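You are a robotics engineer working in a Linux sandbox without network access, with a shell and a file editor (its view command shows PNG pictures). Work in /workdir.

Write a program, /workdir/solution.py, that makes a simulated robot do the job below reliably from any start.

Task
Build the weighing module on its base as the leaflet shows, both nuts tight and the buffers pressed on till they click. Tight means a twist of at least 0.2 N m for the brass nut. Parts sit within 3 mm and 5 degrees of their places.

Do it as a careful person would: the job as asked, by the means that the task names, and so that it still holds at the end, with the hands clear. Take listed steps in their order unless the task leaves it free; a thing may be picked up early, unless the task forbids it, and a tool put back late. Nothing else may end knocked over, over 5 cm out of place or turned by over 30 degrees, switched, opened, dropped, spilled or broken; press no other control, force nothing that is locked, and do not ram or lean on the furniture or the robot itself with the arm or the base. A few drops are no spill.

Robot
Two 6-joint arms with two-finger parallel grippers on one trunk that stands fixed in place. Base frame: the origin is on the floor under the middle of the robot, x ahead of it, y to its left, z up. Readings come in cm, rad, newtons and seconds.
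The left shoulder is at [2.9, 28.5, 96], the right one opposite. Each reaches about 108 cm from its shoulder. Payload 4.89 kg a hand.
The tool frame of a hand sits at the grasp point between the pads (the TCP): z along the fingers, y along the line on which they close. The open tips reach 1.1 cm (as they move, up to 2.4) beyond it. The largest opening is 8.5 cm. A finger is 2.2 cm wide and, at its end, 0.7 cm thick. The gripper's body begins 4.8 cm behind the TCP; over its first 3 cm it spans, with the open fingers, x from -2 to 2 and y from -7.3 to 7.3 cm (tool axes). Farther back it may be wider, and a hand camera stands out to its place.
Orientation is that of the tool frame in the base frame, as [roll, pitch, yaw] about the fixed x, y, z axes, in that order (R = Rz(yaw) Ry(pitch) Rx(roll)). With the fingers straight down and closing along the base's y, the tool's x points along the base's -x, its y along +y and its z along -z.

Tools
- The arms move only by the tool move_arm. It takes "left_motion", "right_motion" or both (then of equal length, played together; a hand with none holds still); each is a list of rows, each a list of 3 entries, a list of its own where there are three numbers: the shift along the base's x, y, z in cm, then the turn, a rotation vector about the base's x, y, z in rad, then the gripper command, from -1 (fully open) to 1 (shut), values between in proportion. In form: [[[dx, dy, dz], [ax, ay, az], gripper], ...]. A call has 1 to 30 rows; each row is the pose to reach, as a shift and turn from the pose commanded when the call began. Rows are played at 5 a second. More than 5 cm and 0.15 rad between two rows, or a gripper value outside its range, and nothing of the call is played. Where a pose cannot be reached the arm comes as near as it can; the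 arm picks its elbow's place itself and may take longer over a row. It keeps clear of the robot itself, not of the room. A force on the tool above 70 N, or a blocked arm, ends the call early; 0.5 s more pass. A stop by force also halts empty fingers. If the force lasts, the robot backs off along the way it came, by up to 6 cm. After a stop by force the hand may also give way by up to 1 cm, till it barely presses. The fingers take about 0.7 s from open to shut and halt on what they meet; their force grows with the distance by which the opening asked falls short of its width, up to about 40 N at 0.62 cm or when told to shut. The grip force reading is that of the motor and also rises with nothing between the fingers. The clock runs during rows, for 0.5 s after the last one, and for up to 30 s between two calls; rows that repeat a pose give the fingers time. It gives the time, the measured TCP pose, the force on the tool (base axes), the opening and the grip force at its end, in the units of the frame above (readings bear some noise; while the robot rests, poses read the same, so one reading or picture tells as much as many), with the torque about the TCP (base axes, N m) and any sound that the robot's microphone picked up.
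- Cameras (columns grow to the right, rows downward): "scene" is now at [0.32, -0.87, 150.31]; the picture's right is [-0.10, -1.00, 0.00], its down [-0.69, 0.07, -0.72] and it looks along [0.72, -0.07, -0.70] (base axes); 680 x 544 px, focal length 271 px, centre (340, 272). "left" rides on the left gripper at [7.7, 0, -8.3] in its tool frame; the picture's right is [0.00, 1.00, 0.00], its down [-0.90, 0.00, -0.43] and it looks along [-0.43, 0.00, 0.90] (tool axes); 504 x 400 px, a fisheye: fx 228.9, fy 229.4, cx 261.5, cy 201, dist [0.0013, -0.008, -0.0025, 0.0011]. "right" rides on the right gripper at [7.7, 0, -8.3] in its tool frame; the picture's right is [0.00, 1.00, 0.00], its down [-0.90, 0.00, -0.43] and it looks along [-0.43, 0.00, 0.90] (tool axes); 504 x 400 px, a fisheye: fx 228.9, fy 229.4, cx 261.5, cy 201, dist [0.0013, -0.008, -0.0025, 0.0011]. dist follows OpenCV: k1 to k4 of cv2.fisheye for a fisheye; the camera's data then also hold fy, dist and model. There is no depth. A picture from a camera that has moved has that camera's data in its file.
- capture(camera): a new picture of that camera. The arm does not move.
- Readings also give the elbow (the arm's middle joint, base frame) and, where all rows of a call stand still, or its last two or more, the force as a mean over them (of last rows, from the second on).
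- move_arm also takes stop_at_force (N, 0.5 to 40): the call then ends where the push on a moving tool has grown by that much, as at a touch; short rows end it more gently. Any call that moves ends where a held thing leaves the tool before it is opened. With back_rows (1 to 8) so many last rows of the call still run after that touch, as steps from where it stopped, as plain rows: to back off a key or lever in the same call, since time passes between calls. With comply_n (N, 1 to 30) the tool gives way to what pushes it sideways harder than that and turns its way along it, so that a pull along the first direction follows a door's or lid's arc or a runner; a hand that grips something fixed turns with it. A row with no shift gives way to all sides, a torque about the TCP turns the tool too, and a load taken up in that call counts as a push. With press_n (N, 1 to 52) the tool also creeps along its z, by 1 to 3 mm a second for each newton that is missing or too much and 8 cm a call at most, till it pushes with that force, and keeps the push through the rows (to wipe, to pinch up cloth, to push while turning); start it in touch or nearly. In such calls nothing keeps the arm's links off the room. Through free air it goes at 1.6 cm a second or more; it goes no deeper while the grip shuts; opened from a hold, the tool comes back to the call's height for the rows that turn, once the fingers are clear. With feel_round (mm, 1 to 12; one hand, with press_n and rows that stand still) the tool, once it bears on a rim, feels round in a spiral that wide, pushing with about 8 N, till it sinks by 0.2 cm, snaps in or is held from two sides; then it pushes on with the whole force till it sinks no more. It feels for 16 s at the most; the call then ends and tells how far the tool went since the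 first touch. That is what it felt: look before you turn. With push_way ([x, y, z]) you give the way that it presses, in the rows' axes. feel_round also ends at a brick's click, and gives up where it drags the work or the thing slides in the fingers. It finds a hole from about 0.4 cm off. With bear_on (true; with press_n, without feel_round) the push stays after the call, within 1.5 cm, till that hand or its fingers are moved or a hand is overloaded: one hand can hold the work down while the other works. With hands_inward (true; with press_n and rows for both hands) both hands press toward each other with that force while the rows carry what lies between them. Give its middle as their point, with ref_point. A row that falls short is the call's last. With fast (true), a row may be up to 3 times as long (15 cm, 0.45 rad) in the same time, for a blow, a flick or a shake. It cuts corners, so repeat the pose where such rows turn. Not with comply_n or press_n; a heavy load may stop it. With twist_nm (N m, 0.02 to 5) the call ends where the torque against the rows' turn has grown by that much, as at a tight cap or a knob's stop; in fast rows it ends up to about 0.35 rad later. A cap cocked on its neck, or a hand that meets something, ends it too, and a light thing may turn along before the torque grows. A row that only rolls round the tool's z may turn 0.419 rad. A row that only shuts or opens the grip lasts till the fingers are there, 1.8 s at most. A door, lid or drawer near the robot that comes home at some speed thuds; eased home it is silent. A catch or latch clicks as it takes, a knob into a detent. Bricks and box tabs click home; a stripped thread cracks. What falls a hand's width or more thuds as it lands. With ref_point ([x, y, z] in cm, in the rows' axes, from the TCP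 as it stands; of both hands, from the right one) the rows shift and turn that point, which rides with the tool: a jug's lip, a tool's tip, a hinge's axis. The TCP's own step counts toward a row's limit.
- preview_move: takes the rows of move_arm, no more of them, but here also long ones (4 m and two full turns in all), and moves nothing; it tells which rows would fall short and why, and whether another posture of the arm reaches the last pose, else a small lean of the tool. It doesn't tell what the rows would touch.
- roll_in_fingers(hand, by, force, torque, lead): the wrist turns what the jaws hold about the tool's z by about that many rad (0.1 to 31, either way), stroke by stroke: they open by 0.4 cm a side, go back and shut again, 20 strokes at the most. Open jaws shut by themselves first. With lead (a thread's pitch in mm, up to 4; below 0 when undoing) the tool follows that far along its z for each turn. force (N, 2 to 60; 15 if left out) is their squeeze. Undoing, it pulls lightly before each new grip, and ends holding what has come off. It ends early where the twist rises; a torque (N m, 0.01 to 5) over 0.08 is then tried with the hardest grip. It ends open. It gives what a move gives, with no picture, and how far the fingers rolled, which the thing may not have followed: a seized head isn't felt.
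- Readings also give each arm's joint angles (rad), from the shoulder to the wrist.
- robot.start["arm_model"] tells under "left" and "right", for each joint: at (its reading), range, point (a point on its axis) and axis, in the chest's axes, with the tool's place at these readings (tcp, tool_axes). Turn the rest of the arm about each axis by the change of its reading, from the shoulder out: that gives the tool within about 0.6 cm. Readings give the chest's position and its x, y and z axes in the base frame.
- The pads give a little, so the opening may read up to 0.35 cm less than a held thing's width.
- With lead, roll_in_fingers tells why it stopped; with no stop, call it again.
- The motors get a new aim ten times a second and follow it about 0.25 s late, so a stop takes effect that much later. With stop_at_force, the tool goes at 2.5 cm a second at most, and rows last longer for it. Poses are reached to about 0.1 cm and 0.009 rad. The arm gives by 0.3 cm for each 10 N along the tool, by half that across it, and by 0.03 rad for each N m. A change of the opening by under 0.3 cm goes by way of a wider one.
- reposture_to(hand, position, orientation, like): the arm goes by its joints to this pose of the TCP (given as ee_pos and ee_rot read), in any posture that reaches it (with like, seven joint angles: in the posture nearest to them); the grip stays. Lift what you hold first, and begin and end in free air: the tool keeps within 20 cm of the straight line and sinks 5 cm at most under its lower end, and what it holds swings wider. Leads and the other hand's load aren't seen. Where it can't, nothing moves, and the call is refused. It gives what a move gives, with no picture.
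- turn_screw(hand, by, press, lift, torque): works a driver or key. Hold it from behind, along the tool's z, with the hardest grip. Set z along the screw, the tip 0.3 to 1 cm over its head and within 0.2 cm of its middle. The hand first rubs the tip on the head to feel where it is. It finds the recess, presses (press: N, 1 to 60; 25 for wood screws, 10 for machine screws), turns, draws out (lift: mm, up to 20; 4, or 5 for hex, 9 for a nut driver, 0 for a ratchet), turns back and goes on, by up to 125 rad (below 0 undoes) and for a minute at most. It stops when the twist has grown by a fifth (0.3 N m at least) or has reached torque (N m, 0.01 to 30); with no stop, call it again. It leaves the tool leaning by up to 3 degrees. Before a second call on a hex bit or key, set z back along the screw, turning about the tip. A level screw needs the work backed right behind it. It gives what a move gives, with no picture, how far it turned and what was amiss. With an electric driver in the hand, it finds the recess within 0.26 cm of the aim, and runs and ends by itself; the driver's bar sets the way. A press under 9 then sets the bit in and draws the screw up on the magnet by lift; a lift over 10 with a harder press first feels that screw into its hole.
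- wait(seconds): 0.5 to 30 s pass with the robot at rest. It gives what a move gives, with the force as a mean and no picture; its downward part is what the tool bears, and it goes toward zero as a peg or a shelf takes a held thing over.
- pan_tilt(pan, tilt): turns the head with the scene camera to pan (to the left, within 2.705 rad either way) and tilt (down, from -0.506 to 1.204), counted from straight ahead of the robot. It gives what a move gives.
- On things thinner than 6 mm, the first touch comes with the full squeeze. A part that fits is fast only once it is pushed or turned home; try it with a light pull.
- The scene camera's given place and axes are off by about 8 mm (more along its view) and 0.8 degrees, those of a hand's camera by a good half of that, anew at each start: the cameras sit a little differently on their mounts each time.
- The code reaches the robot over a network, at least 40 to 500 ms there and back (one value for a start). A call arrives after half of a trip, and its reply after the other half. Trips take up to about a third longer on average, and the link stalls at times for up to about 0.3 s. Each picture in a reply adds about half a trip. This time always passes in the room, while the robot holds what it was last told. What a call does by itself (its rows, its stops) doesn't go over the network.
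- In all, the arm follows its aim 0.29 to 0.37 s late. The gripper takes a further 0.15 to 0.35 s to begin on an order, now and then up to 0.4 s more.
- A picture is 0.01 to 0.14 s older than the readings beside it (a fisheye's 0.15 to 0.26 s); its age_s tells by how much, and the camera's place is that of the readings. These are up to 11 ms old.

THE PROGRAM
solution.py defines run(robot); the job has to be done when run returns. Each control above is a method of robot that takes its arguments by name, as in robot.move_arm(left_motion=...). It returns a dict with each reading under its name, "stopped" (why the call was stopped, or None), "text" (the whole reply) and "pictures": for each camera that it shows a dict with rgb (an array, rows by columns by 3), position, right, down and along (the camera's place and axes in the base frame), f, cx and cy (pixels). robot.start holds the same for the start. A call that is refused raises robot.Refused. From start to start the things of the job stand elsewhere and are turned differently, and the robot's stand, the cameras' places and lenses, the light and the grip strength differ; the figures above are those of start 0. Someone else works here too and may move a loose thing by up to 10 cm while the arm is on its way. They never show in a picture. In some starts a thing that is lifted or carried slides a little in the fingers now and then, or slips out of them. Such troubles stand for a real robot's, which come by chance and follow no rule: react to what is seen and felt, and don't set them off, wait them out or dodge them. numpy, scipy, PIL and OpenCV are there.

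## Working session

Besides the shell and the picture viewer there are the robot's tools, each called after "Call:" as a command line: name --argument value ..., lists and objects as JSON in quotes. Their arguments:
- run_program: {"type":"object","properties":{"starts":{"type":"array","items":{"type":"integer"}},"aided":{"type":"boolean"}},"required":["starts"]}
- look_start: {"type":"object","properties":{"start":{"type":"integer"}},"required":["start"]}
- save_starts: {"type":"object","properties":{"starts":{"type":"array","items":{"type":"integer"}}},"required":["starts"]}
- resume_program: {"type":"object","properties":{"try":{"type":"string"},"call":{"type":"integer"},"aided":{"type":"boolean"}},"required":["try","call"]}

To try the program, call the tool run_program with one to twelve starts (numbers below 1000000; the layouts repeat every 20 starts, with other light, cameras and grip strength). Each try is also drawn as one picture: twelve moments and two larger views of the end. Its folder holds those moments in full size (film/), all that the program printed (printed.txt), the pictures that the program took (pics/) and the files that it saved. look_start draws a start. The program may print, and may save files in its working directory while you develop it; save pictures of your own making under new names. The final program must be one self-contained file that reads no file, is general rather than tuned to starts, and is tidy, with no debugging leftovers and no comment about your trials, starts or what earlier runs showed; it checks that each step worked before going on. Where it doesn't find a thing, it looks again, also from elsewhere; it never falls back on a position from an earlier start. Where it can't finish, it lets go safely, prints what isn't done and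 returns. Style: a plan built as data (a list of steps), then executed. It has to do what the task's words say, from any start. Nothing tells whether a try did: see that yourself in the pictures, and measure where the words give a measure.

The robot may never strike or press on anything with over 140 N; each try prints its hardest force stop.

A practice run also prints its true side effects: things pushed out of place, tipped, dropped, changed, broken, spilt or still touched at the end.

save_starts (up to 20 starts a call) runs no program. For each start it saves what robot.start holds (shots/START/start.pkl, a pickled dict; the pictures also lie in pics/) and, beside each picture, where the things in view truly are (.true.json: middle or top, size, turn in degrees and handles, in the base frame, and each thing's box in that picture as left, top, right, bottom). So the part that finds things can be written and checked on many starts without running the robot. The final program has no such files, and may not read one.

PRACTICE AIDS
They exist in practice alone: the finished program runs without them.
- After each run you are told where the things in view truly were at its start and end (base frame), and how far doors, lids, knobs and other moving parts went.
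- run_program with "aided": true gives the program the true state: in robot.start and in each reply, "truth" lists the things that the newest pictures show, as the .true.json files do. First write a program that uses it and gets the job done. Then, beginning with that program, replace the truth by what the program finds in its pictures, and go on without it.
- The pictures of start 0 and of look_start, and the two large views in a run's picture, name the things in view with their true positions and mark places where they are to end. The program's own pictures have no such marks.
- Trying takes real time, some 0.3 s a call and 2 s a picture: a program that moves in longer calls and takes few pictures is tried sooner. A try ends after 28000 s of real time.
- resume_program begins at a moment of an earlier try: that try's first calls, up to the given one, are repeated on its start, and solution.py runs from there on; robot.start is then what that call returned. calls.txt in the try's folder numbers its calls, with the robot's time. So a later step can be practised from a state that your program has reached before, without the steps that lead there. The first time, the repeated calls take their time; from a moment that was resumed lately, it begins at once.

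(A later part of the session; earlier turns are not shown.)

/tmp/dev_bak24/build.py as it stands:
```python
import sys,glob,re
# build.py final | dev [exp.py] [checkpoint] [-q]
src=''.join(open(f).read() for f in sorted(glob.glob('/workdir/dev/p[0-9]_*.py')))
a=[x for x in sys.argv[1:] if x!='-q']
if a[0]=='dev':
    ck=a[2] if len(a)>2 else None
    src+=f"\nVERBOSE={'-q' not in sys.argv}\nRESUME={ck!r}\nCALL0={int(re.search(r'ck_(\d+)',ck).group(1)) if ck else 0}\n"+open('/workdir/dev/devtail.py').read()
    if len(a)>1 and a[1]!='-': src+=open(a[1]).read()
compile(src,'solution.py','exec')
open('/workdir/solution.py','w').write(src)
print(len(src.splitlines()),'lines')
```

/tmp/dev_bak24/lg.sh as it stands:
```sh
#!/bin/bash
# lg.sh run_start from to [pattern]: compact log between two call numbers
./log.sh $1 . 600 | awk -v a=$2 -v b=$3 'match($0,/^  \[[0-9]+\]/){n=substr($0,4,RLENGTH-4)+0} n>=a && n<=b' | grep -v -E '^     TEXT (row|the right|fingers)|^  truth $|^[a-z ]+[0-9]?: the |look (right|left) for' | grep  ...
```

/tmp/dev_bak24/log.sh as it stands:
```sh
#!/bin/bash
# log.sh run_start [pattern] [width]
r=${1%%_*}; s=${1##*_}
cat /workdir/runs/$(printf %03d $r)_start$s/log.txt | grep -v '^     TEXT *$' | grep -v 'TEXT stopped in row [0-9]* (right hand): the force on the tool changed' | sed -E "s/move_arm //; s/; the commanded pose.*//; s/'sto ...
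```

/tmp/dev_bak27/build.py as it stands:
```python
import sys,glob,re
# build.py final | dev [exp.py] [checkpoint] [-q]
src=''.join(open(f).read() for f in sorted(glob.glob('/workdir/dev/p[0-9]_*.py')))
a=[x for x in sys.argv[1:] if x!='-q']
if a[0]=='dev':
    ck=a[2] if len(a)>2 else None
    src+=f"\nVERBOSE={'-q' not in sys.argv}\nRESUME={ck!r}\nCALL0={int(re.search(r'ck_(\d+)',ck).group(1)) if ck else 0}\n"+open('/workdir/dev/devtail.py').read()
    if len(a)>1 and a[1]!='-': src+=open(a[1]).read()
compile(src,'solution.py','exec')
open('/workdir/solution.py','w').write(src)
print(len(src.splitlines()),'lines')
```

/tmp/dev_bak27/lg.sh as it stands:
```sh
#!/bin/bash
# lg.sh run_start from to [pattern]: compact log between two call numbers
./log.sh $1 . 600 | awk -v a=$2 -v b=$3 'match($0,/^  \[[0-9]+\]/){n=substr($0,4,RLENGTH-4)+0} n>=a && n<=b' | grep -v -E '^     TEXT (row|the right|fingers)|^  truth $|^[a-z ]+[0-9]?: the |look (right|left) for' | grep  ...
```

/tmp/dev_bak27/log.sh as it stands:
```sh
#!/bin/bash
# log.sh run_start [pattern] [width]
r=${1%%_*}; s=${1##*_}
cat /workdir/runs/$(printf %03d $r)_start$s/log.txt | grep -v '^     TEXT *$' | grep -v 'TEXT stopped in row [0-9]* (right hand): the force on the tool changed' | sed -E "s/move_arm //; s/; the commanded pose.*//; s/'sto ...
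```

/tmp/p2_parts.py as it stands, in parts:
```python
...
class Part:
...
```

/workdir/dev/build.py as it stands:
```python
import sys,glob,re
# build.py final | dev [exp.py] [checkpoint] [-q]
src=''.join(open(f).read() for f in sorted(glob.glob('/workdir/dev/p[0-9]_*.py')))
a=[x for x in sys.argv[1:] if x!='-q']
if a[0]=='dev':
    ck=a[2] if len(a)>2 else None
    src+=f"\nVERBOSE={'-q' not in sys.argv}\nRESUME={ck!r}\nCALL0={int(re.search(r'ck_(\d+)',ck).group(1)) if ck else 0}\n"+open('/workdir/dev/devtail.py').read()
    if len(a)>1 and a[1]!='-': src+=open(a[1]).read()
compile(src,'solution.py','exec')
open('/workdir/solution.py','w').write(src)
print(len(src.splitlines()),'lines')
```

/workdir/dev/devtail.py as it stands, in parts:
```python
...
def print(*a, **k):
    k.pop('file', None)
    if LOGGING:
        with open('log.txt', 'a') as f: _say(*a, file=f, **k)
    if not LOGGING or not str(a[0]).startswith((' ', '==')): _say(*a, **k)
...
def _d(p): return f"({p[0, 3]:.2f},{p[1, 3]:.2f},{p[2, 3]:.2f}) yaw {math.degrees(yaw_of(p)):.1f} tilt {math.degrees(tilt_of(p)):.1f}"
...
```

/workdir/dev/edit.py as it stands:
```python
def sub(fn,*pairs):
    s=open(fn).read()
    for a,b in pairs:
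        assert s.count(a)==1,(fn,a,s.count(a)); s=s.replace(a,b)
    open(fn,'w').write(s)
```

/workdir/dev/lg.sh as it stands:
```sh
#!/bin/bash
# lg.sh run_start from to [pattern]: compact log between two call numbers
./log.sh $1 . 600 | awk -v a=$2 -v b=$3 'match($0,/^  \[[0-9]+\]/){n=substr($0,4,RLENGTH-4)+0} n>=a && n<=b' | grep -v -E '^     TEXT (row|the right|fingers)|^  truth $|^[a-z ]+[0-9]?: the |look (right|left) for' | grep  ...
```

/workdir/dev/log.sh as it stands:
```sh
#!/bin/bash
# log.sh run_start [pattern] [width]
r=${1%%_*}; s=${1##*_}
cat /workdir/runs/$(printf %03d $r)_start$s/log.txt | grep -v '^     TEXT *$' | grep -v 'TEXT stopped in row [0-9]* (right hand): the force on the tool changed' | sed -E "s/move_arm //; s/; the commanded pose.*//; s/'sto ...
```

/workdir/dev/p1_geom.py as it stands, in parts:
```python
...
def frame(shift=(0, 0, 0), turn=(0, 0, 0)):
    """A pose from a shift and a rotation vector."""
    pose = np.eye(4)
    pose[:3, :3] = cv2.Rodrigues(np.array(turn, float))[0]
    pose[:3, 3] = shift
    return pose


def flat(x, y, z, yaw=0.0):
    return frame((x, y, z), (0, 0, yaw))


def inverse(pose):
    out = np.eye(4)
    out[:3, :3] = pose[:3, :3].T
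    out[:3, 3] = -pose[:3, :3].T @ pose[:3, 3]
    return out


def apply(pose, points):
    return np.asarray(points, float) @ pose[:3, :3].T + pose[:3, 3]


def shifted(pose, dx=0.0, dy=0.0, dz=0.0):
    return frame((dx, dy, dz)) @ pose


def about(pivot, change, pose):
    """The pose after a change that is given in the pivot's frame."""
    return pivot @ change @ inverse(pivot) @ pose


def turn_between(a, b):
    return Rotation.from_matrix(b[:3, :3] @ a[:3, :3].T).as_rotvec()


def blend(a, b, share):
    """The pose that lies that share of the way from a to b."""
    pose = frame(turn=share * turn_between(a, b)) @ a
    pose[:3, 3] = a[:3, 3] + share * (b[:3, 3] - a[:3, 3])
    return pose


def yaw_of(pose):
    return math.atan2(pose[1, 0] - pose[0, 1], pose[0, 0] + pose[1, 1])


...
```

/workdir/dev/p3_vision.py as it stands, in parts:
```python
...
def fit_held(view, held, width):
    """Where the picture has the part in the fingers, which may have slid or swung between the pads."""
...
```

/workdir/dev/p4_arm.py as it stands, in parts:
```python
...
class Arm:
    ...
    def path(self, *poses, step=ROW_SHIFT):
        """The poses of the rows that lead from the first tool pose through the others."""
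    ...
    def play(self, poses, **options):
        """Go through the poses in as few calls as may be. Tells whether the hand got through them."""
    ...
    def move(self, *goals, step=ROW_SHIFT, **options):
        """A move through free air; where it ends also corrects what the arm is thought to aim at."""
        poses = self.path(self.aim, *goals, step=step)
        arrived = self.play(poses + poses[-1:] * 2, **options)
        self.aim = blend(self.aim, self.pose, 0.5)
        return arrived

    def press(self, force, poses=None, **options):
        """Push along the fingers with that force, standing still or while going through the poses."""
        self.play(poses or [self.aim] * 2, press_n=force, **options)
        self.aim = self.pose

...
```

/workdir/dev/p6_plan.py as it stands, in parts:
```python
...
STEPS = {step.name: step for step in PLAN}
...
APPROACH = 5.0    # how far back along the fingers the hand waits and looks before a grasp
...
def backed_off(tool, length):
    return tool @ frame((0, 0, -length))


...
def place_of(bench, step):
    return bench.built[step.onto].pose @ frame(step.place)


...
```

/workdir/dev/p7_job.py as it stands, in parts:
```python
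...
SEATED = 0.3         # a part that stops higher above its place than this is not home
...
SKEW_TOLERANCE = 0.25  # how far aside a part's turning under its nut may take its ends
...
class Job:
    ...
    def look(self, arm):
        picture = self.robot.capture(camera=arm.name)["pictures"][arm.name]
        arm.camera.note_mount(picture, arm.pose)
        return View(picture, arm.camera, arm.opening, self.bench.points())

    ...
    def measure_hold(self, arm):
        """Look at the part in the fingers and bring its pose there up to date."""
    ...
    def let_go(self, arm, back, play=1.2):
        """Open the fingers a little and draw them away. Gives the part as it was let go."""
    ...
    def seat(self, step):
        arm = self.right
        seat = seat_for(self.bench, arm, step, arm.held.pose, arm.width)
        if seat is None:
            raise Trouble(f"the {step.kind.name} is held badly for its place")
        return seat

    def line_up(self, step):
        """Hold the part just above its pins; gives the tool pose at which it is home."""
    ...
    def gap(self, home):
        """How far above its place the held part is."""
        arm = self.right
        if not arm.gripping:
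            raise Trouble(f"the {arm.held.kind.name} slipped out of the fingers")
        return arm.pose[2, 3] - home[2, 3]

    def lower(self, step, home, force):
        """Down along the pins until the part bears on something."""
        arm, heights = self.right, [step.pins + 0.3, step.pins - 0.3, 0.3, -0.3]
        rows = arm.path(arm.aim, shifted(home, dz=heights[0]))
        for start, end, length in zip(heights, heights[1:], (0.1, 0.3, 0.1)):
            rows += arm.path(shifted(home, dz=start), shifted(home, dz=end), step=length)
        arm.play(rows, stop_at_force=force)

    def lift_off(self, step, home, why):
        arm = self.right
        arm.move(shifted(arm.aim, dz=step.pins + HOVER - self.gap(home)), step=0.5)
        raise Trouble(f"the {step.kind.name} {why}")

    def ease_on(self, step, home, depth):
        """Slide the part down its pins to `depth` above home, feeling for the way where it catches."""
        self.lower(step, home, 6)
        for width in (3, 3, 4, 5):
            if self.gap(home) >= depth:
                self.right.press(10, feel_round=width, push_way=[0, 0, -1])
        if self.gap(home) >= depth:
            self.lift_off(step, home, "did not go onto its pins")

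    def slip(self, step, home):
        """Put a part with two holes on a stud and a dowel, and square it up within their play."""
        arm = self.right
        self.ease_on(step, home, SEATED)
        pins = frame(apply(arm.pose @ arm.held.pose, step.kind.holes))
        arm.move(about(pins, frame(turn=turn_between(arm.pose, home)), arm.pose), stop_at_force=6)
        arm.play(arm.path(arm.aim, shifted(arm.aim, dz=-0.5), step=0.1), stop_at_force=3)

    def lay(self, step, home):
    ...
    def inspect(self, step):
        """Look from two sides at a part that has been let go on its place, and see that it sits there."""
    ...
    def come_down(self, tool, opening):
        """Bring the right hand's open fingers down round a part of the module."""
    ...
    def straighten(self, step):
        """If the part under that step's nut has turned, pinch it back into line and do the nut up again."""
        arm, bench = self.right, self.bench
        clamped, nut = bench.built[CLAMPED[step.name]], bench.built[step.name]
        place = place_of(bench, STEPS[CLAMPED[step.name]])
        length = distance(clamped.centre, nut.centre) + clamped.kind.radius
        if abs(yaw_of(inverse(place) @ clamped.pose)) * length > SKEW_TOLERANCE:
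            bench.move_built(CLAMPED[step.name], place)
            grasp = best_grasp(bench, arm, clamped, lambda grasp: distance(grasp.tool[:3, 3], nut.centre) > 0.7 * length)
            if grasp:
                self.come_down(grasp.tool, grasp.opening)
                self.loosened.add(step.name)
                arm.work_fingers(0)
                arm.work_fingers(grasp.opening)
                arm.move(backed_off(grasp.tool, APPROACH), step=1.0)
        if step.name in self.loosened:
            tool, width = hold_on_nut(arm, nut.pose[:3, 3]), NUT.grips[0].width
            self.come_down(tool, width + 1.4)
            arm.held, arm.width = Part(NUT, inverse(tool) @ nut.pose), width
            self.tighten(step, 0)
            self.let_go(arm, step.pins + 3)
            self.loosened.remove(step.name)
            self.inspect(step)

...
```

```bash
cd /workdir/dev; ./lg.sh 28_59 135 300 . 170 | grep -v '^  sight\|^  hold moved' | head -150
```

```text
  [137] t458 r [85.23,-10.15,89.17] r[-3.14,0.0,-1.646] F=[-0.01,0.36,0.0] M=[0.0,0.0,-0.02] w=5.61  
  inspect upper spacer err (0.00,0.00,0.06) yaw 1.2 tilt 0.0 score 0.84 in base frame (2.12,-0.29,4.60) yaw -0.5 tilt 0.0 world (84.78,-13.12,78.60) yaw -91.0 tilt 0.0
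  [139] t460 r [85.09,-13.04,84.06] r[-3.14,0.0,-1.581] F=[0.26,0.25,-0.21] M=[-0.01,-0.01,0.02] w=5.61  
  [140] t462 r [85.09,-13.04,84.06] r[-3.14,0.0,-1.581] F=[0.05,0.04,0.25] M=[-0.02,0.02,-0.03] w=4.8  
  [141] t463 r [85.09,-13.04,84.06] r[-3.14,0.0,-1.581] F=[-0.14,-0.01,-0.04] M=[-0.02,0.01,0.03] w=4.8  
  [142] t467 r {saf: 8} [85.05,-13.17,79.04] r[-3.14,0.0,-1.581] F=[-0.11,0.23,-0.2] M=[0.01,0.02,0.02] w=4.8  
  [143] t469 r [84.97,-13.16,79.05] r[3.138,-0.002,-1.583] F=[-2.21,-0.2,1.06] M=[-0.12,0.27,-0.28] w=3.07  
  [144] t471 r [85.02,-13.15,79.03] r[3.138,-0.002,-1.574] F=[-1.66,0.1,0.93] M=[0.0,-0.02,-0.01] w=4.85  
  [145] t473 r [85.05,-13.17,84.05] r[3.138,-0.002,-1.574] F=[-0.29,-0.09,-0.31] M=[-0.01,0.0,-0.04] w=4.85  
  [146] t475 r [85.11,-3.78,86.22] r[3.138,0.0,-1.574] F=[-0.21,0.35,-0.01] M=[0.03,0.03,-0.01] w=4.85  
  [147] t476 r [85.1,-3.78,86.22] r[3.138,0.0,-1.574] F=[-0.01,0.04,-0.06] M=[0.01,-0.03,0.01] w=4.04  
  [148] t478 r [85.11,-3.78,86.34] r[3.138,0.0,-1.574] F=[-0.04,0.22,0.15] M=[0.01,0.04,-0.01] w=4.04  
  [149] t482 r {saf: 8} [85.2,-3.82,81.27] r[-3.138,-0.004,-1.583] F=[-0.07,-0.09,-0.16] M=[0.01,0.01,-0.03] w=4.04  
  [150] t=494.5 roll_in_fingers r n=0 {'hand': 'right','by': 31,'lead': 1.0,'torque': 0.3} [85.19,-3.8,81.28] r[3.141,-0.003,-1.806] F=[0.01,-0.07,-0.14] M=[0.0,0.03,-0.0
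  [151] t496 r [85.19,-3.8,81.28] r[-3.14,-0.003,-1.806] F=[-0.19,-0.13,0.4] M=[0.01,-0.03,-0.07] w=2.63  
  [152] t497 r [85.19,-3.79,81.28] r[-3.142,-0.003,-1.824] F=[1.2,0.5,-0.3] M=[0.13,0.15,0.25] w=2.63  
  [153] t498 r [85.19,-3.79,81.28] r[3.141,-0.003,-1.853] F=[-1.3,-0.8,1.7] M=[-0.03,0.04,0.31] w=2.63  
  [154] t499 r [85.19,-3.79,81.28] r[-3.141,-0.003,-1.864] F=[0.22,-0.1,-0.14] M=[-0.02,-0.02,-0.01] w=3.87  
  [155] t501 r [85.18,-3.82,82.83] r[-3.141,-0.003,-1.864] F=[-0.13,-0.27,-0.29] M=[0.02,0.01,0.03] w=3.87  
  [156] t503 r [85.16,-3.81,85.18] r[-3.141,-0.003,-1.864] F=[-0.33,-0.26,0.08] M=[0.0,0.01,-0.01] w=3.87  
  [158] t507 r [87.55,-4.71,89.5] r[-3.137,0.0,2.918] F=[-0.07,0.03,-0.01] M=[0.02,-0.02,0.02] w=3.87  
  inspect lower nut err (-0.05,-0.02,0.00) yaw -0.0 tilt 0.0 score 0.87 in base frame (-7.25,-0.02,4.60) yaw -0.0 tilt 0.0 world (85.14,-3.75,78.60) yaw -90.5 tilt 0.0
  [160] t512 r [85.06,-13.08,83.98] r[3.136,0.003,-1.578] F=[0.33,-0.21,-0.26] M=[0.01,0.0,-0.02] w=3.87  
  [161] t514 r [85.06,-13.08,83.99] r[3.136,0.003,-1.578] F=[0.09,0.0,-0.14] M=[-0.02,-0.04,-0.01] w=4.75  
  [162] t515 r [85.05,-13.07,83.99] r[-3.138,0.002,-1.577] F=[0.19,0.33,-0.16] M=[0.0,0.03,0.04] w=4.75  
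  [163] t519 r {saf: 8} [85.05,-13.11,79.04] r[-3.14,-0.007,-1.586] F=[0.32,0.21,-0.18] M=[0.02,0.03,-0.01] w=4.75  
  [164] t520 r [85.01,-13.11,79.06] r[-3.141,-0.009,-1.586] F=[-0.97,0.03,0.32] M=[-0.12,0.04,0.01] w=3.02  
  [165] t522 r [85.1,-13.1,79.05] r[-3.14,0.0,-1.587] F=[-1.05,0.14,0.29] M=[0.02,-0.02,0.02] w=4.85  
  [166] t524 r [85.12,-13.13,84.03] r[-3.14,0.0,-1.578] F=[0.05,-0.28,-0.23] M=[0.0,-0.03,0.0] w=4.85  
  [167] t527 r [85.1,-3.76,86.31] r[-3.14,0.0,-1.578] F=[-0.16,0.53,0.0] M=[0.02,0.02,-0.01] w=4.85  
  [168] t528 r [85.1,-3.76,86.31] r[-3.14,0.0,-1.578] F=[-0.02,-0.06,-0.03] M=[0.0,0.0,0.05] w=4.03  
  [169] t529 r [85.1,-3.76,86.31] r[-3.14,0.0,-1.578] F=[0.14,-0.19,0.15] M=[0.04,-0.02,-0.02] w=4.03  
  [170] t533 r {saf: 8} [85.16,-3.78,81.34] r[-3.14,0.0,-1.578] F=[-0.11,0.21,-0.19] M=[0.01,0.01,0.0] w=4.03  
  [171] t=546.5 roll_in_fingers r n=0 {'hand': 'right','by': 31,'lead': 1.0,'torque': 0.3} [85.18,-3.78,81.37] r[3.14,0.004,-1.794] F=[0.08,-0.04,0.01] M=[0.02,-0.01,-0.0
  [172] t548 r [85.18,-3.78,81.38] r[3.14,0.004,-1.792] F=[-0.28,0.21,0.17] M=[-0.06,-0.24,0.02] w=2.6  
  [173] t549 r [85.19,-3.77,81.38] r[3.14,0.003,-1.817] F=[1.9,-0.6,0.3] M=[0.08,0.06,0.33] w=2.64  
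  [174] t550 r [85.18,-3.77,81.38] r[3.14,0.004,-1.827] F=[-0.07,-0.11,0.08] M=[0.0,0.01,0.03] w=3.85  
  [175] t552 r [85.19,-3.77,82.82] r[3.14,0.004,-1.827] F=[-0.15,0.17,-0.02] M=[0.01,-0.02,0.02] w=3.85  
  [176] t554 r [85.2,-3.75,85.22] r[3.14,0.004,-1.827] F=[-0.11,-0.04,0.12] M=[-0.02,-0.01,0.01] w=3.85  
  [178] t558 r [87.42,-4.67,89.44] r[-3.142,0.002,2.962] F=[-0.06,0.13,-0.21] M=[0.0,0.02,-0.03] w=3.85  
  inspect lower nut err (-0.05,-0.03,0.01) yaw -0.0 tilt 0.0 score 0.85 in base frame (-7.25,-0.03,4.60) yaw -0.0 tilt 0.0 world (85.12,-3.75,78.60) yaw -90.5 tilt 0.0
== carrier (checkpoint 179)
  choose left MOVE pan carrier (91.45,12.08,74.00) yaw 173.4 tilt 0.0 cost 0.01 lean 0.00 w 3.0 open 4.8
  [180] t564 r [52.09,-46.02,100.06] r[3.14,-0.002,-3.14] F=[-0.29,-0.26,-0.02] M=[-0.01,-0.02,-0.02] w=3.85  
  [181] t570 l [91.38,12.2,81.49] r[3.138,-0.002,3.032] F=[0.28,0.12,-0.67] M=[0.03,0.0,0.03] w=8.53  
  [182] t572 l [91.38,12.2,81.48] r[3.138,-0.002,3.032] F=[0.0,-0.03,-0.09] M=[0.03,0.03,-0.02] w=4.85  
  [184] t574 l [91.2,12.15,81.48] r[3.138,0.0,3.032] F=[0.09,-0.17,0.08] M=[0.01,0.01,-0.01] w=4.85  
  [185] t578 l {saf: 8} [91.15,12.01,76.41] r[3.138,-0.002,3.032] F=[-0.08,0.02,0.07] M=[0.01,0.01,-0.01] w=4.85  
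  [187] t580 l {saf: 8} [91.09,12.16,76.58] r[-3.136,-0.002,3.033] F=[0.08,-0.09,0.13] M=[-0.02,-0.04,-0.02] w=4.85  
  [188] t581 l [91.09,12.16,76.58] r[-3.136,-0.002,3.033] F=[-0.2,0.1,0.19] M=[-0.1,-0.05,-0.01] w=3.01  
  [189] t583 l {saf: 12} [91.09,12.17,78.54] r[-3.136,-0.002,3.033] F=[-0.12,0.08,-1.73] M=[0.04,0.01,0.01] w=3.01  
  pick True 3.01
  [190] t590 l {saf: 6} [80.49,7.92,79.12] r[-3.141,0.004,-3.138] F=[-0.15,-0.16,-1.6] M=[-0.01,0.02,-0.01] w=3.01  
  [192] t592 l [80.47,8.04,78.53] r[3.14,-0.005,-3.138] F=[-0.1,-0.28,-1.32] M=[-0.01,0.0,0.01] w=3.01  
  [193] t595 l {saf: 4} [80.55,8.08,76.58] r[-3.14,-0.007,-3.138] F=[-0.4,0.1,1.0] M=[-0.14,0.12,-0.04] w=3.01 row 12: FORCE
  [194] t596 l [80.55,8.07,76.58] r[-3.138,-0.007,-3.138] F=[0.04,-0.23,0.02] M=[-0.01,0.0,0.0] w=4.16  
  [195] t598 l [80.53,8.1,78.04] r[-3.138,-0.007,-3.138] F=[0.02,-0.2,0.09] M=[0.0,0.0,0.0] w=4.16  
  [196] t600 l [80.55,8.09,81.55] r[-3.138,-0.007,-3.138] F=[-0.03,0.1,-0.24] M=[0.0,-0.03,-0.02] w=4.16  
  put down; astray []
  choose right direct pan carrier (80.59,8.00,74.00) yaw 179.9 tilt 0.0 cost 0.07 lean 0.00 w 3.0 open 4.8
  [198] t606 l [51.96,46.06,100.01] r[3.14,-0.002,-3.14] F=[-0.24,0.26,0.11] M=[-0.01,-0.01,-0.04] w=4.16  
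  [199] t613 r [80.67,8.01,81.5] r[3.14,-0.002,-3.14] F=[0.29,-0.22,-0.65] M=[-0.02,-0.01,-0.03] w=3.85  
  [200] t615 r [80.67,8.0,81.5] r[3.14,-0.002,-3.14] F=[-0.22,-0.14,-0.03] M=[-0.02,0.04,0.0] w=4.85  
  [202] t616 r [80.58,8.11,81.52] r[3.14,-0.002,-3.14] F=[0.0,-0.02,-0.03] M=[0.05,-0.01,0.02] w=4.85  
  [203] t620 r {saf: 8} [80.68,8.05,76.52] r[3.14,-0.002,-3.14] F=[0.13,0.28,-0.06] M=[0.0,0.0,0.0] w=4.85  
  [205] t622 r [80.68,8.05,76.53] r[3.14,-0.002,-3.14] F=[-0.17,-0.12,0.18] M=[-0.14,0.13,0.02] w=3.0  
  [206] t624 r {saf: 12} [80.68,8.08,78.55] r[3.14,-0.002,-3.14] F=[0.02,-0.31,-1.53] M=[0.01,0.01,0.0] w=3.0  
  pick True 3.0
== line_up carrier (checkpoint 206)
  [207] t636 r {saf: 6} [84.73,-14.17,85.91] r[-3.138,0.003,-1.6] F=[0.11,-0.16,-1.58] M=[-0.02,-0.01,-0.02] w=3.0  
  [209] t638 r [84.9,-14.06,84.76] r[-3.14,-0.005,-1.602] F=[-0.14,-0.13,-1.7] M=[0.0,-0.01,0.0] w=3.0  
  [211] t640 r [84.93,-14.08,84.53] r[-3.14,-0.005,-1.594] F=[0.0,-0.22,-1.56] M=[0.02,-0.02,-0.03] w=3.0  
  [212] t644 r {saf: 6} [84.94,-14.09,82.11] r[3.141,-0.003,-1.592] F=[0.3,0.3,0.7] M=[-0.04,0.03,0.0] w=3.0 row 19: FORCE
  lower gap 0.04
  [213] t646 r {saf: 6} [84.94,-14.08,82.12] r[3.14,-0.01,-1.592] F=[-0.09,0.07,0.51] M=[0.09,-0.02,0.02] w=3.0  
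  [214] t647 r {saf: 3} [84.94,-14.07,82.12] r[3.14,-0.01,-1.592] F=[-0.3,-0.1,1.0] M=[0.05,0.01,-0.02] w=3.0 row 4: FORCE
  fitted,off home [0.023 0.032 0.055] [-0.001  0.001  0.003]
  [215] t649 r [84.94,-14.07,82.12] r[3.14,-0.01,-1.592] F=[-0.06,-0.18,0.15] M=[0.0,0.03,-0.02] w=4.17  
  [216] t650 r [84.89,-14.07,83.65] r[3.14,-0.01,-1.592] F=[0.09,0.17,0.31] M=[-0.01,0.0,-0.03] w=4.17  
  [217] t652 r [84.92,-14.05,87.01] r[3.14,-0.01,-1.592] F=[-0.05,-0.1,0.06] M=[0.01,0.02,0.03] w=4.17  
  [219] t656 r [87.8,-14.06,90.63] r[-3.142,-0.009,-3.096] F=[0.09,0.07,0.1] M=[-0.02,0.01,0.01] w=4.17  
  inspect carrier err (-0.07,0.03,0.07) yaw 0.3 tilt 0.6 score 0.86 in base frame (3.13,-0.23,5.60) yaw -1.0 tilt 0.0 world (84.91,-14.13,79.60) yaw -91.4 tilt 0.0
  [221] t661 r [85.06,-13.1,84.05] r[3.141,-0.002,-1.582] F=[0.3,-0.09,-0.29] M=[0.0,0.01,0.04] w=4.17  
  [222] t663 r [85.06,-13.1,84.06] r[3.141,-0.002,-1.582] F=[0.05,0.19,-0.33] M=[0.01,0.0,0.01] w=4.78  
  [223] t664 r [85.17,-13.14,84.06] r[3.141,-0.002,-1.582] F=[0.3,0.37,-0.21] M=[0.02,0.0,0.0] w=4.78  
  [224] t668 r {saf: 8} [85.19,-13.09,78.97] r[3.141,-0.002,-1.582] F=[0.29,-0.22,-0.45] M=[0.02,0.02,-0.02] w=4.78  
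  [225] t670 r [85.08,-13.04,79.0] r[3.138,0.0,-1.579] F=[-2.45,-0.27,0.46] M=[0.09,-0.09,0.08] w=2.98  
  [226] t671 r [85.19,-13.06,78.98] r[3.138,0.0,-1.579] F=[-1.16,0.15,0.15] M=[-0.04,0.03,0.0] w=4.84  
  [227] t674 r [85.15,-13.15,84.04] r[3.138,0.0,-1.579] F=[-0.19,0.03,0.11] M=[-0.02,-0.01,0.02] w=4.84  
  [228] t676 r [85.19,-3.71,86.26] r[3.138,0.0,-1.579] F=[0.03,0.21,-0.03] M=[-0.01,0.03,0.0] w=4.84  
  [229] t677 r [85.19,-3.71,86.27] r[3.138,0.0,-1.579] F=[0.06,0.09,0.03] M=[0.02,0.02,0.04] w=4.05  
  [230] t679 r [85.19,-3.71,86.27] r[3.138,0.0,-1.579] F=[0.02,-0.02,0.01] M=[0.0,-0.04,0.01] w=4.05  
  [231] t682 r {saf: 8} [85.16,-3.81,81.28] r[-3.136,-0.002,-1.579] F=[0.17,-0.12,-0.22] M=[-0.01,0.0,0.0] w=4.05  
  [232] t=696.0 roll_in_fingers r n=0 {'hand': 'right','by': 31,'lead': 1.0,'torque': 0.3} [85.18,-3.76,81.32] r[-3.14,0.0,-1.822] F=[0.02,-0.06,-0.11] M=[-0.01,-0.02,-0.
  [233] t697 r [85.18,-3.77,81.32] r[-3.14,0.0,-1.821] F=[-0.1,0.06,0.2] M=[0.11,0.16,0.02] w=2.64  
  [234] t698 r [85.19,-3.76,81.32] r[-3.14,0.0,-1.843] F=[0.7,-0.2,-0.7] M=[0.06,0.06,0.3] w=2.64  
  [235] t700 r [85.19,-3.76,81.32] r[-3.14,0.0,-1.852] F=[-0.07,0.06,0.28] M=[0.01,0.02,-0.02] w=3.89  
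  [236] t702 r [85.21,-3.76,82.77] r[-3.14,0.0,-1.852] F=[-0.07,0.08,0.2] M=[0.0,0.0,0.0] w=3.89  
  [237] t703 r [85.12,-3.7,85.22] r[-3.14,0.0,-1.852] F=[-0.38,-0.03,0.15] M=[0.01,0.03,0.05] w=3.89  
  [239] t707 r [87.57,-4.67,89.5] r[-3.138,0.002,2.934] F=[-0.1,-0.12,0.02] M=[0.0,-0.03,-0.01] w=3.89  
  inspect lower nut err (-0.06,-0.06,-0.03) yaw -0.0 tilt 0.0 score 0.87 in base frame (-7.26,-0.06,4.60) yaw -0.0 tilt 0.0 world (85.13,-3.74,78.60) yaw -90.5 tilt 0.0
== upper nut (checkpoint 240)
  choose right MOVE brass nut (97.33,-7.41,74.00) yaw -0.0 tilt 0.0 cost 2.07 lean 0.42 w 2.65 open 4.5
  [241] t713 r [94.23,-6.45,89.49] r[-3.037,-0.37,-0.599] F=[0.1,0.8,0.2] M=[-0.01,0.01,0.0] w=3.89  
  [242] t715 r [94.89,-6.73,81.57] r[3.14,-0.42,-0.318] F=[0.24,0.35,-0.32] M=[0.03,0.0,0.03] w=3.89  
  [243] t716 r [94.88,-6.74,81.58] r[3.14,-0.42,-0.319] F=[0.05,-0.13,-0.08] M=[0.01,-0.02,-0.02] w=4.49  
  [245] t718 r [94.53,-6.37,81.53] r[3.14,-0.42,-0.319] F=[0.17,0.11,0.11] M=[0.0,0.03,-0.03] w=4.49  
  [246] t722 r {saf: 8} [96.51,-6.99,76.91] r[3.14,-0.421,-0.311] F=[-0.04,-0.01,0.23] M=[0.01,0.0,-0.01] w=4.49  
  [248] t724 r [96.51,-6.99,76.93] r[3.14,-0.421,-0.309] F=[-0.09,-0.14,0.0] M=[-0.03,0.01,-0.01] w=2.68  
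  [249] t726 r {saf: 12} [96.51,-7.0,78.91] r[3.14,-0.421,-0.309] F=[0.07,0.07,-0.54] M=[0.01,0.01,-0.02] w=2.68  
  pick True 2.68
  [250] t732 r [94.4,-19.45,81.1] r[2.974,0.173,-2.944] F=[0.1,0.0,0.3] M=[-0.02,-0.02,0.0] w=2.68  
  [251] t736 r [92.99,-27.52,79.38] r[-3.136,-0.419,1.649] F=[0.23,-0.2,-0.68] M=[0.01,-0.02,-0.02] w=2.68  
  [253] t737 r [93.02,-27.42,78.86] r[-3.136,-0.419,1.649] F=[0.04,-0.04,-0.82] M=[0.01,0.0,0.0] w=2.68  
  [254] t740 r {saf: 4} [93.05,-27.53,76.92] r[3.138,-0.417,1.644] F=[-0.6,0.4,0.8] M=[-0.02,-0.05,0.0] w=2.68 row 12: FORCE
  [255] t742 r [93.05,-27.53,76.92] r[3.138,-0.417,1.644] F=[0.34,0.01,0.11] M=[-0.02,0.02,-0.02] w=3.92  
  [256] t744 r [93.06,-28.06,78.26] r[3.138,-0.417,1.644] F=[0.02,-0.08,-0.21] M=[-0.04,0.01,-0.01] w=3.92  
  [257] t745 r [93.19,-29.56,81.45] r[3.138,-0.417,1.644] F=[-0.27,-0.01,0.41] M=[-0.01,0.0,0.01] w=3.92  
  put down; astray []
  choose right direct brass nut (92.93,-27.01,74.00) yaw 112.5 tilt 0.0 cost 0.04 lean 0.00 w 2.65 open 4.5
  [259] t750 r [92.91,-27.02,81.74] r[-3.14,-0.007,2.911] F=[-0.25,-0.16,0.32] M=[0.03,0.01,0.02] w=3.92  
  [260] t751 r [92.91,-27.02,81.75] r[-3.14,-0.007,2.911] F=[-0.01,0.06,0.04] M=[0.0,-0.02,0.0] w=4.51  
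  [262] t753 r [92.99,-26.95,81.72] r[-3.14,0.002,2.903] F=[-0.36,-0.11,0.32] M=[0.0,0.03,-0.01] w=4.51  
  [263] t756 r {saf: 8} [92.98,-26.96,76.72] r[-3.14,0.002,2.903] F=[0.2,-0.12,0.39] M=[0.03,-0.01,0.04] w=4.51  
  [265] t759 r [92.98,-26.96,76.72] r[-3.14,0.001,2.909] F=[0.01,0.05,-0.05] M=[0.02,0.0,0.02] w=2.6  
  [266] t761 r {saf: 12} [92.97,-26.96,78.68] r[-3.14,0.001,2.909] F=[0.01,-0.27,0.1] M=[-0.02,0.01,-0.01] w=2.6  
  pick True 2.6
== line_up upper nut (checkpoint 266)
  [267] t767 r [84.92,-14.21,86.22] r[-3.14,-0.004,-0.654] F=[-0.14,0.03,-0.49] M=[0.02,0.06,-0.02] w=2.6  
  [269] t769 r [84.94,-14.21,85.03] r[-3.14,-0.004,-0.654] F=[0.01,0.22,-0.81] M=[-0.03,0.0,0.02] w=2.6  
  [271] t770 r [84.93,-14.21,84.69] r[3.14,0.003,-0.655] F=[0.24,-0.16,-0.72] M=[0.0,-0.01,0.03] w=2.6  
  [272] t773 r {saf: 6} [85.06,-14.22,83.9] r[3.14,0.003,-0.655] F=[-0.7,0.3,0.2] M=[0.01,-0.01,0.04] w=2.6 row 10: FORCE
  lower gap 0.57
  [273] t778 r {'press_n': 5,'twist_nm': 0.15} [85.02,-14.23,83.85] r[3.14,0.007,2.903] F=[7.2,2.9,4.6] M=[-0.13,-0.13,0.0] w=2.6  
  [274] t781 r {'press_n': 5,'twist_nm': 0.15} [85.06,-14.2,83.83] r[3.138,0.002,0.822] F=[0.8,-1.3,4.0] M=[-0.07,-0.12,0.05] w=2.6  
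  [275] t784 r {saf: 6} [85.06,-14.2,83.83] r[3.137,0.002,0.822] F=[0.9,0.9,0.0] M=[-0.01,-0.02,-0.01] w=2.6 row 9: FORCE
  [276] t=846.3 roll_in_fingers r n=0 {'hand': 'right','by': 31,'lead': 1.0,'torque': 0.3} [85.02,-14.25,83.57] r[-3.138,-0.001,0.647] F=[0.1,-0.04,0.04] M=[0.0,-0.01,0.0
  [277] t=909.3 roll_in_fingers r n=0 {'hand': 'right','by': 31,'lead': 1.0,'torque': 0.3} [85.01,-14.21,83.34] r[3.129,0.009,0.658] F=[0.06,0.1,0.11] M=[-0.01,-0.04,0.0]
  [278] t=933.7 roll_in_fingers r n=0 {'hand': 'right','by': 31,'lead': 1.0,'torque': 0.3} [85.02,-14.18,83.3] r[-3.14,0.017,1.976] F=[0.21,0.03,0.11] M=[0.03,-0.05,-0.02
  [279] t935 r [85.03,-14.18,83.3] r[-3.14,0.017,1.976] F=[0.03,-0.13,0.21] M=[-0.04,0.2,0.0] w=2.6  
  [280] t936 r [85.02,-14.17,83.3] r[-3.14,0.018,1.953] F=[-0.4,0.1,0.0] M=[-0.02,-0.02,0.35] w=2.64  
  fitted,off home [ 0.034  0.051 -0.027] [-0.012  0.019  2.606]
  [281] t937 r [85.02,-14.18,83.3] r[-3.14,0.017,1.942] F=[-0.1,-0.09,-0.09] M=[0.01,0.02,0.02] w=3.81  
  [282] t939 r [85.04,-14.17,84.75] r[-3.14,0.017,1.942] F=[0.0,0.13,-0.3] M=[0.02,0.01,-0.01] w=3.81  
  [283] t941 r [84.97,-14.08,87.2] r[-3.14,0.017,1.942] F=[0.13,-0.12,0.01] M=[0.02,-0.02,-0.02] w=3.81  
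  [285] t945 r [87.73,-13.39,91.44] r[-3.14,0.003,-2.842] F=[-0.1,0.16,0.0] M=[0.02,0.0,0.01] w=3.81  
  inspect upper nut err (-0.02,0.08,0.10) yaw 0.0 tilt 0.0 score 0.86 in base frame (3.18,-0.17,6.60) yaw -1.0 tilt 0.0 world (84.97,-14.19,80.60) yaw -91.5 tilt 0.0
  [287] t951 r [52.05,-46.03,99.97] r[3.137,-0.004,-3.141] F=[-0.18,0.04,0.16] M=[0.0,-0.01,0.0] w=3.81  
Not done: []
calls 287 pictures 28 cpu 12 real 580
```

```bash
cd /workdir/dev; rm -f /workdir/ck_*.pkl; python - <<'E'
from edit import sub
sub('p7_job.py',
('''        if abs(yaw_of(inverse(place) @ clamped.pose)) * length > SKEW_TOLERANCE:
''','''        skew = yaw_of(inverse(place) @ clamped.pose)
        if abs(skew) * length > SKEW_TOLERANCE:
'''),
('''                self.come_down(grasp.tool, grasp.opening)
''','''                beyond = about(nut.pose, flat(0, 0, 0, -0.5 * skew), grasp.tool)    # as arm and pads give way
                self.come_down(beyond, grasp.opening)
'''),
('''                arm.move(backed_off(grasp.tool, APPROACH), step=1.0)
        if step.name in''','''                arm.move(backed_off(beyond, APPROACH), step=1.0)
        if step.name in'''))
E
cat > e11.py <<'E'
def experiment(job):
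    job.loosened = set(); step = STEPS['load cell']; arm = job.right
    for trial in range(2):
        home = job.line_up(step)
        job.lower(step, home, 6)
        arm.press(10, feel_round=3, push_way=[0, 0, -1]); print('gap', job.gap(home))
        v = job.look(arm); p, s = fit_held(v, arm.held, arm.width); print('held', _d(p), s, 'swing', turn_between(arm.held.pose, inverse(v.tool) @ p))
        for turn in [(0, 0, 0.04), (0, 0, -0.04), (0, 0.12, 0), (0, -0.12, 0)][::1 - 2 * trial]:
            if job.gap(home) < 0.3: break
            start = arm.aim
            pivot = start @ frame(apply(arm.held.pose, step.kind.holes))
            far = about(pivot, frame(turn=turn), start)
            rows = [blend(start, far, k) for k in (0.33, 0.67, 1, 1, 0.67, 0.33, 0, 0)]
            arm.press(8, rows, push_way=[0, 0, -1]); print('turn', turn, 'gap', job.gap(home))
        v = job.look(arm); p, s = fit_held(v, arm.held, arm.width); print('held', _d(p), s, 'swing', turn_between(arm.held.pose, inverse(v.tool) @ p))
        break
E
cp ../runs/027_start58/ck_75.pkl /workdir/ck_75.pkl; python build.py dev e11.py /workdir/ck_75.pkl
```

```text
2295 lines
```

Call:
resume_program --try "027_start58" --call 75

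```text
start 58: the program ran to its end; ended at 221 s after 9 calls; force stops 0; side effects: wm cell is still touched; picture: runs/029_start58/film.png
truly, at the start (base frame, cm): spacer block middle [95.7, 0.1, 74.5], turned 163.0 degrees; load cell middle [79.4, 8.2, 76.5], turned -131.0 degrees; spacer block middle [80.7, 21.9, 74.5], turned -54.0 degrees; pan carrier middle [94.1, 17.3, 74.9], turned 80.0 degrees; weighing pan middle [92.3, -44.9, 75.0], turned 120.0 degrees; brass nut middle [76.8, -34.6, 74.8], turned 103.0 degrees; brass nut middle [84.0, -27.1, 74.8], turned 35.0 degrees; pan buffer middle [65.3, -24.8, 75.5], turned 13.0 degrees; pan buffer middle [69.2, -0.9, 75.5], turned -156.0 degrees; pan buffer middle [70.7, -37.4, 75.5], turned -49.0 degrees; pan buffer middle [75.7, -39.0, 75.5], turned -134.0 degrees; white plug middle [70.1, -65.0, 74.7], turned -90.0 degrees
truly, at the end (base frame, cm): spacer block middle [95.7, 0.1, 74.5], turned 163.0 degrees; load cell middle [85.2, -9.1, 78.9], turned -90.0 degrees; spacer block middle [85.1, -4.8, 75.9], turned -90.0 degrees; pan carrier middle [94.1, 17.3, 74.9], turned 80.0 degrees; weighing pan middle [92.3, -44.9, 75.0], turned 120.0 degrees; brass nut middle [76.8, -34.6, 74.8], turned 103.0 degrees; brass nut middle [84.0, -27.1, 74.8], turned 35.0 degrees; pan buffer middle [65.3, -24.8, 75.5], turned 13.0 degrees; pan buffer middle [69.2, -0.9, 75.5], turned -156.0 degrees; pan buffer middle [70.7, -37.4, 75.5], turned -49.0 degrees; pan buffer middle [75.7, -39.0, 75.5], turned -134.0 degrees; module base middle [85.2, -11.0, 76.7], turned -90.0 degrees; leaflet middle [113.1, -11.0, 87.3], turned -90.0 degrees
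gap 0.06528805450356856
held (85.12,-9.02,76.50) yaw -90.4 tilt 0.1 0.8488164195646888 swing [0.    0.001 0.003]
held (85.12,-9.02,76.50) yaw -90.4 tilt 0.1 0.8582145388372685 swing [0.    0.001 0.003]
calls 84 pictures 4 cpu 2 real 62
```

```bash
cd /workdir/dev; ./log.sh 29_58 . 200 | grep -v 'look right' | head -50
```

```text
== line_up load cell (checkpoint 75)
  [76] t=203.1 r n=12 {saf: 6} p=[85.16, -4.96, 84.38] r=[-3.14, 0.049, -1.576] F=[0.16, 0.08, -2.15] M=[0.1, 0.0, -0.01] w=2.99 g=24.9  
  hold moved [ 0.036  0.037 -0.067] [0.001 0.001 0.001] agree 0.84 0.69 centre [85.09 -8.96 84.27]
  [78] t=205.3 r n=3  p=[85.11, -4.95, 82.96] r=[-3.14, 0.049, -1.576] F=[0.24, 0.02, -2.49] M=[0.11, 0.0, 0.03] w=2.99 g=24.2  
  hold moved [ 0.005  0.001 -0.018] [ 0.001 -0.002 -0.001] agree 0.85 0.69 centre [85.06 -8.98 82.87]
  [80] t=207.5 r n=3  p=[85.14, -4.95, 82.6] r=[-3.142, 0.049, -1.576] F=[-0.11, 0.04, -1.92] M=[0.07, 0.04, -0.02] w=2.99 g=24.9  
  [81] t=212.9 r n=23 {saf: 6} p=[85.28, -4.93, 79.16] r=[3.135, 0.047, -1.574] F=[0.2, 0.4, -0.3] M=[0.03, -0.07, -0.04] w=2.99 g=24.9 row 23: FORCE
  lower gap 0.11
  [82] t=220.1 r n=2 {'press_n': 10, 'feel_round': 3} p=[85.18, -5.04, 79.12] r=[3.14, 0.051, -1.575] F=[-1.35, -0.77, 5.64] M=[0.05, 0.03, 0.0] w=2.99 g=24.6 row 2: SANK
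     TEXT the right tool went since the first touch: [-0.08, -0.1, -0.03] | row 2: SANK
gap 0.06528805450356856
held (85.12,-9.02,76.50) yaw -90.4 tilt 0.1 0.8488164195646888 swing [0.    0.001 0.003]
held (85.12,-9.02,76.50) yaw -90.4 tilt 0.1 0.8582145388372685 swing [0.    0.001 0.003]
calls 84 pictures 4 cpu 2 real 62
```

```bash
cd /workdir/dev; rm -f /workdir/ck_*.pkl; cat > e11.py <<'E'
ORDER = 1
def experiment(job):
    job.loosened = set(); step = STEPS['load cell']; arm = job.right
    arm.aim = arm.pose; arm.held.pose = shifted(arm.held.pose, 0.037, 0.042, -0.078)
    home = job.seat(step) @ inverse(arm.held.pose); print('gap', job.gap(home))
    v = job.look(arm); p, s = fit_held(v, arm.held, arm.width); print('held', _d(p), s, 'swing', turn_between(arm.held.pose, inverse(v.tool) @ p))
    for turn in [(0, 0, 0.04), (0, 0, -0.04), (0, 0.12, 0), (0, -0.12, 0)][::ORDER]:
        if job.gap(home) < 0.3: break
        start = arm.aim
        pivot = start @ frame(apply(arm.held.pose, step.kind.holes))
        far = about(pivot, frame(turn=turn), start)
        rows = [blend(start, far, k) for k in (0.33, 0.67, 1, 1, 0.67, 0.33, 0, 0)]
        arm.press(8, rows, push_way=[0, 0, -1]); print('turn', turn, 'gap', job.gap(home))
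    v = job.look(arm); p, s = fit_held(v, arm.held, arm.width); print('held', _d(p), s, 'swing', turn_between(arm.held.pose, inverse(v.tool) @ p))
E
cp ../runs/027_start58/ck_75.pkl /workdir/ck_82.pkl; python build.py dev e11.py /workdir/ck_82.pkl
```

```text
2293 lines
```

Call:
resume_program --try "027_start58" --call 82

```text
start 58: the program ran to its end; ended at 224 s after 6 calls; force stops 0; side effects: wm cell is still touched; picture: runs/030_start58/film.png
truly, at the start (base frame, cm): spacer block middle [95.7, 0.1, 74.5], turned 163.0 degrees; load cell middle [79.4, 8.2, 76.5], turned -131.0 degrees; spacer block middle [80.7, 21.9, 74.5], turned -54.0 degrees; pan carrier middle [94.1, 17.3, 74.9], turned 80.0 degrees; weighing pan middle [92.3, -44.9, 75.0], turned 120.0 degrees; brass nut middle [76.8, -34.6, 74.8], turned 103.0 degrees; brass nut middle [84.0, -27.1, 74.8], turned 35.0 degrees; pan buffer middle [65.3, -24.8, 75.5], turned 13.0 degrees; pan buffer middle [69.2, -0.9, 75.5], turned -156.0 degrees; pan buffer middle [70.7, -37.4, 75.5], turned -49.0 degrees; pan buffer middle [75.7, -39.0, 75.5], turned -134.0 degrees; white plug middle [70.1, -65.0, 74.7], turned -90.0 degrees
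truly, at the end (base frame, cm): spacer block middle [95.7, 0.1, 74.5], turned 163.0 degrees; load cell middle [85.3, -9.2, 80.1], turned -89.0 degrees; spacer block middle [85.2, -4.8, 75.9], turned -90.0 degrees; pan carrier middle [94.1, 17.3, 74.9], turned 80.0 degrees; weighing pan middle [92.3, -44.9, 75.0], turned 120.0 degrees; brass nut middle [76.8, -34.6, 74.8], turned 103.0 degrees; brass nut middle [84.0, -27.1, 74.8], turned 35.0 degrees; pan buffer middle [65.3, -24.8, 75.5], turned 13.0 degrees; pan buffer middle [69.2, -0.9, 75.5], turned -156.0 degrees; pan buffer middle [70.7, -37.4, 75.5], turned -49.0 degrees; pan buffer middle [75.7, -39.0, 75.5], turned -134.0 degrees; module base middle [85.2, -11.0, 76.7], turned -90.0 degrees; leaflet middle [113.1, -11.0, 87.3], turned -90.0 degrees
gap 1.6958927708572276
held (85.25,-8.84,77.59) yaw -89.8 tilt 9.2 0.8227120585910555 swing [ 0.001 -0.165  0.004]
turn (0, 0, 0.04) gap 1.6858927708572224
turn (0, 0, -0.04) gap 1.6858927708572224
turn (0, 0.12, 0) gap 1.6258927708572202
turn (0, -0.12, 0) gap 1.5858927708572281
held (85.30,-8.87,77.71) yaw -89.4 tilt 7.3 0.8492902658507735 swing [-0.001 -0.125  0.003]
calls 88 pictures 2 cpu 1 real 27
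```

```bash
cd /workdir/dev; ./log.sh 30_58 . 200 | grep -v 'look right' | head -50
```

```text
gap 1.6958927708572276
held (85.25,-8.84,77.59) yaw -89.8 tilt 9.2 0.8227120585910555 swing [ 0.001 -0.165  0.004]
  [84] t=215.4 r n=8 {'press_n': 8} p=[85.26, -4.93, 80.75] r=[-3.129, 0.045, -1.56] F=[-0.7, 0.4, 6.3] M=[-0.02, 0.06, 0.01] w=2.99 g=24.9  
turn (0, 0, 0.04) gap 1.6858927708572224
  [85] t=218.0 r n=8 {'press_n': 8} p=[85.28, -4.93, 80.75] r=[-3.133, 0.045, -1.561] F=[-3.2, -0.8, 5.7] M=[-0.03, 0.06, 0.05] w=2.99 g=24.4  
turn (0, 0, -0.04) gap 1.6858927708572224
  [86] t=220.6 r n=8 {'press_n': 8} p=[85.27, -4.91, 80.69] r=[-3.131, 0.043, -1.559] F=[-0.8, 0.0, 5.8] M=[-0.08, 0.07, -0.01] w=2.99 g=24.5  
turn (0, 0.12, 0) gap 1.6258927708572202
  [87] t=223.1 r n=8 {'press_n': 8} p=[85.26, -4.95, 80.65] r=[-3.126, 0.052, -1.557] F=[-3.2, 0.4, 6.8] M=[0.15, 0.08, 0.02] w=2.99 g=24.6  
turn (0, -0.12, 0) gap 1.5858927708572281
held (85.30,-8.87,77.71) yaw -89.4 tilt 7.3 0.8492902658507735 swing [-0.001 -0.125  0.003]
calls 88 pictures 2 cpu 1 real 27
```

```bash
cd /workdir/dev; python - <<'E'
from edit import sub
sub('p7_job.py',
('''    def ease_on(self, step, home, depth):
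        """Slide the part down its pins to `depth` above home, feeling for the way where it catches."""
        self.lower(step, home, 6)
        for width in (3, 3, 4, 5):
            if self.gap(home) >= depth:
                self.right.press(10, feel_round=width, push_way=[0, 0, -1])
        if self.gap(home) >= depth:
            self.lift_off(step, home, "did not go onto its pins")

    def slip(self, step, home):
        """Put a part with two holes on a stud and a dowel, and square it up within their play."""
        arm = self.right
        self.ease_on(step, home, SEATED)
        pins = frame(apply(arm.pose @ arm.held.pose, step.kind.holes))
        arm.move(about(pins, frame(turn=turn_between(arm.pose, home)), arm.pose), stop_at_force=6)
        arm.play(arm.path(arm.aim, shifted(arm.aim, dz=-0.5), step=0.1), stop_at_force=3)
''','''    def square_up(self, home):
        """Turn the hand about the held part's holes till the part lies as it will at its place."""
        arm = self.right
        pins = frame(apply(arm.pose @ arm.held.pose, arm.held.kind.holes))
        arm.move(about(pins, frame(turn=turn_between(arm.pose, home)), arm.pose), stop_at_force=6)

    def ease_on(self, step, home, depth):
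        """Slide the part down its pins to `depth` above home, feeling for the way where it catches.

        A part that swings between the pads and sits cocked is levelled. Gives the tool pose at which it is then home.
        """
        arm = self.right
        self.lower(step, home, 6)
        for width in (3, 3, 4, 5):
            if self.gap(home) >= depth:
                arm.press(10, feel_round=width, push_way=[0, 0, -1])
            if self.gap(home) >= depth and step.fixing == "slip":
                self.measure_hold(arm)
                home = self.seat(step) @ inverse(arm.held.pose)
                self.square_up(home)
        if self.gap(home) >= depth:
            self.lift_off(step, home, "did not go onto its pins")
        return home

    def slip(self, step, home):
        """Put a part with two holes on a stud and a dowel, and square it up within their play."""
        arm = self.right
        self.square_up(self.ease_on(step, home, SEATED))
        arm.play(arm.path(arm.aim, shifted(arm.aim, dz=-0.5), step=0.1), stop_at_force=3)
'''))
E
cat > e11.py <<'E'
def experiment(job):
    job.loosened = set(); step = STEPS['load cell']; arm = job.right
    arm.aim = arm.pose; arm.held.pose = shifted(arm.held.pose, 0.037, 0.042, -0.078)
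    home = job.seat(step) @ inverse(arm.held.pose); print('gap', job.gap(home))
    job.lower = lambda *a: None
    job.slip(step, home)
    job.let_go(arm, step.pins + 3)
    job.bench.built[step.name] = Part(step.kind, place_of(job.bench, step))
    job.inspect(step)
E
python build.py dev e11.py /workdir/ck_82.pkl
```

```text
2301 lines
```

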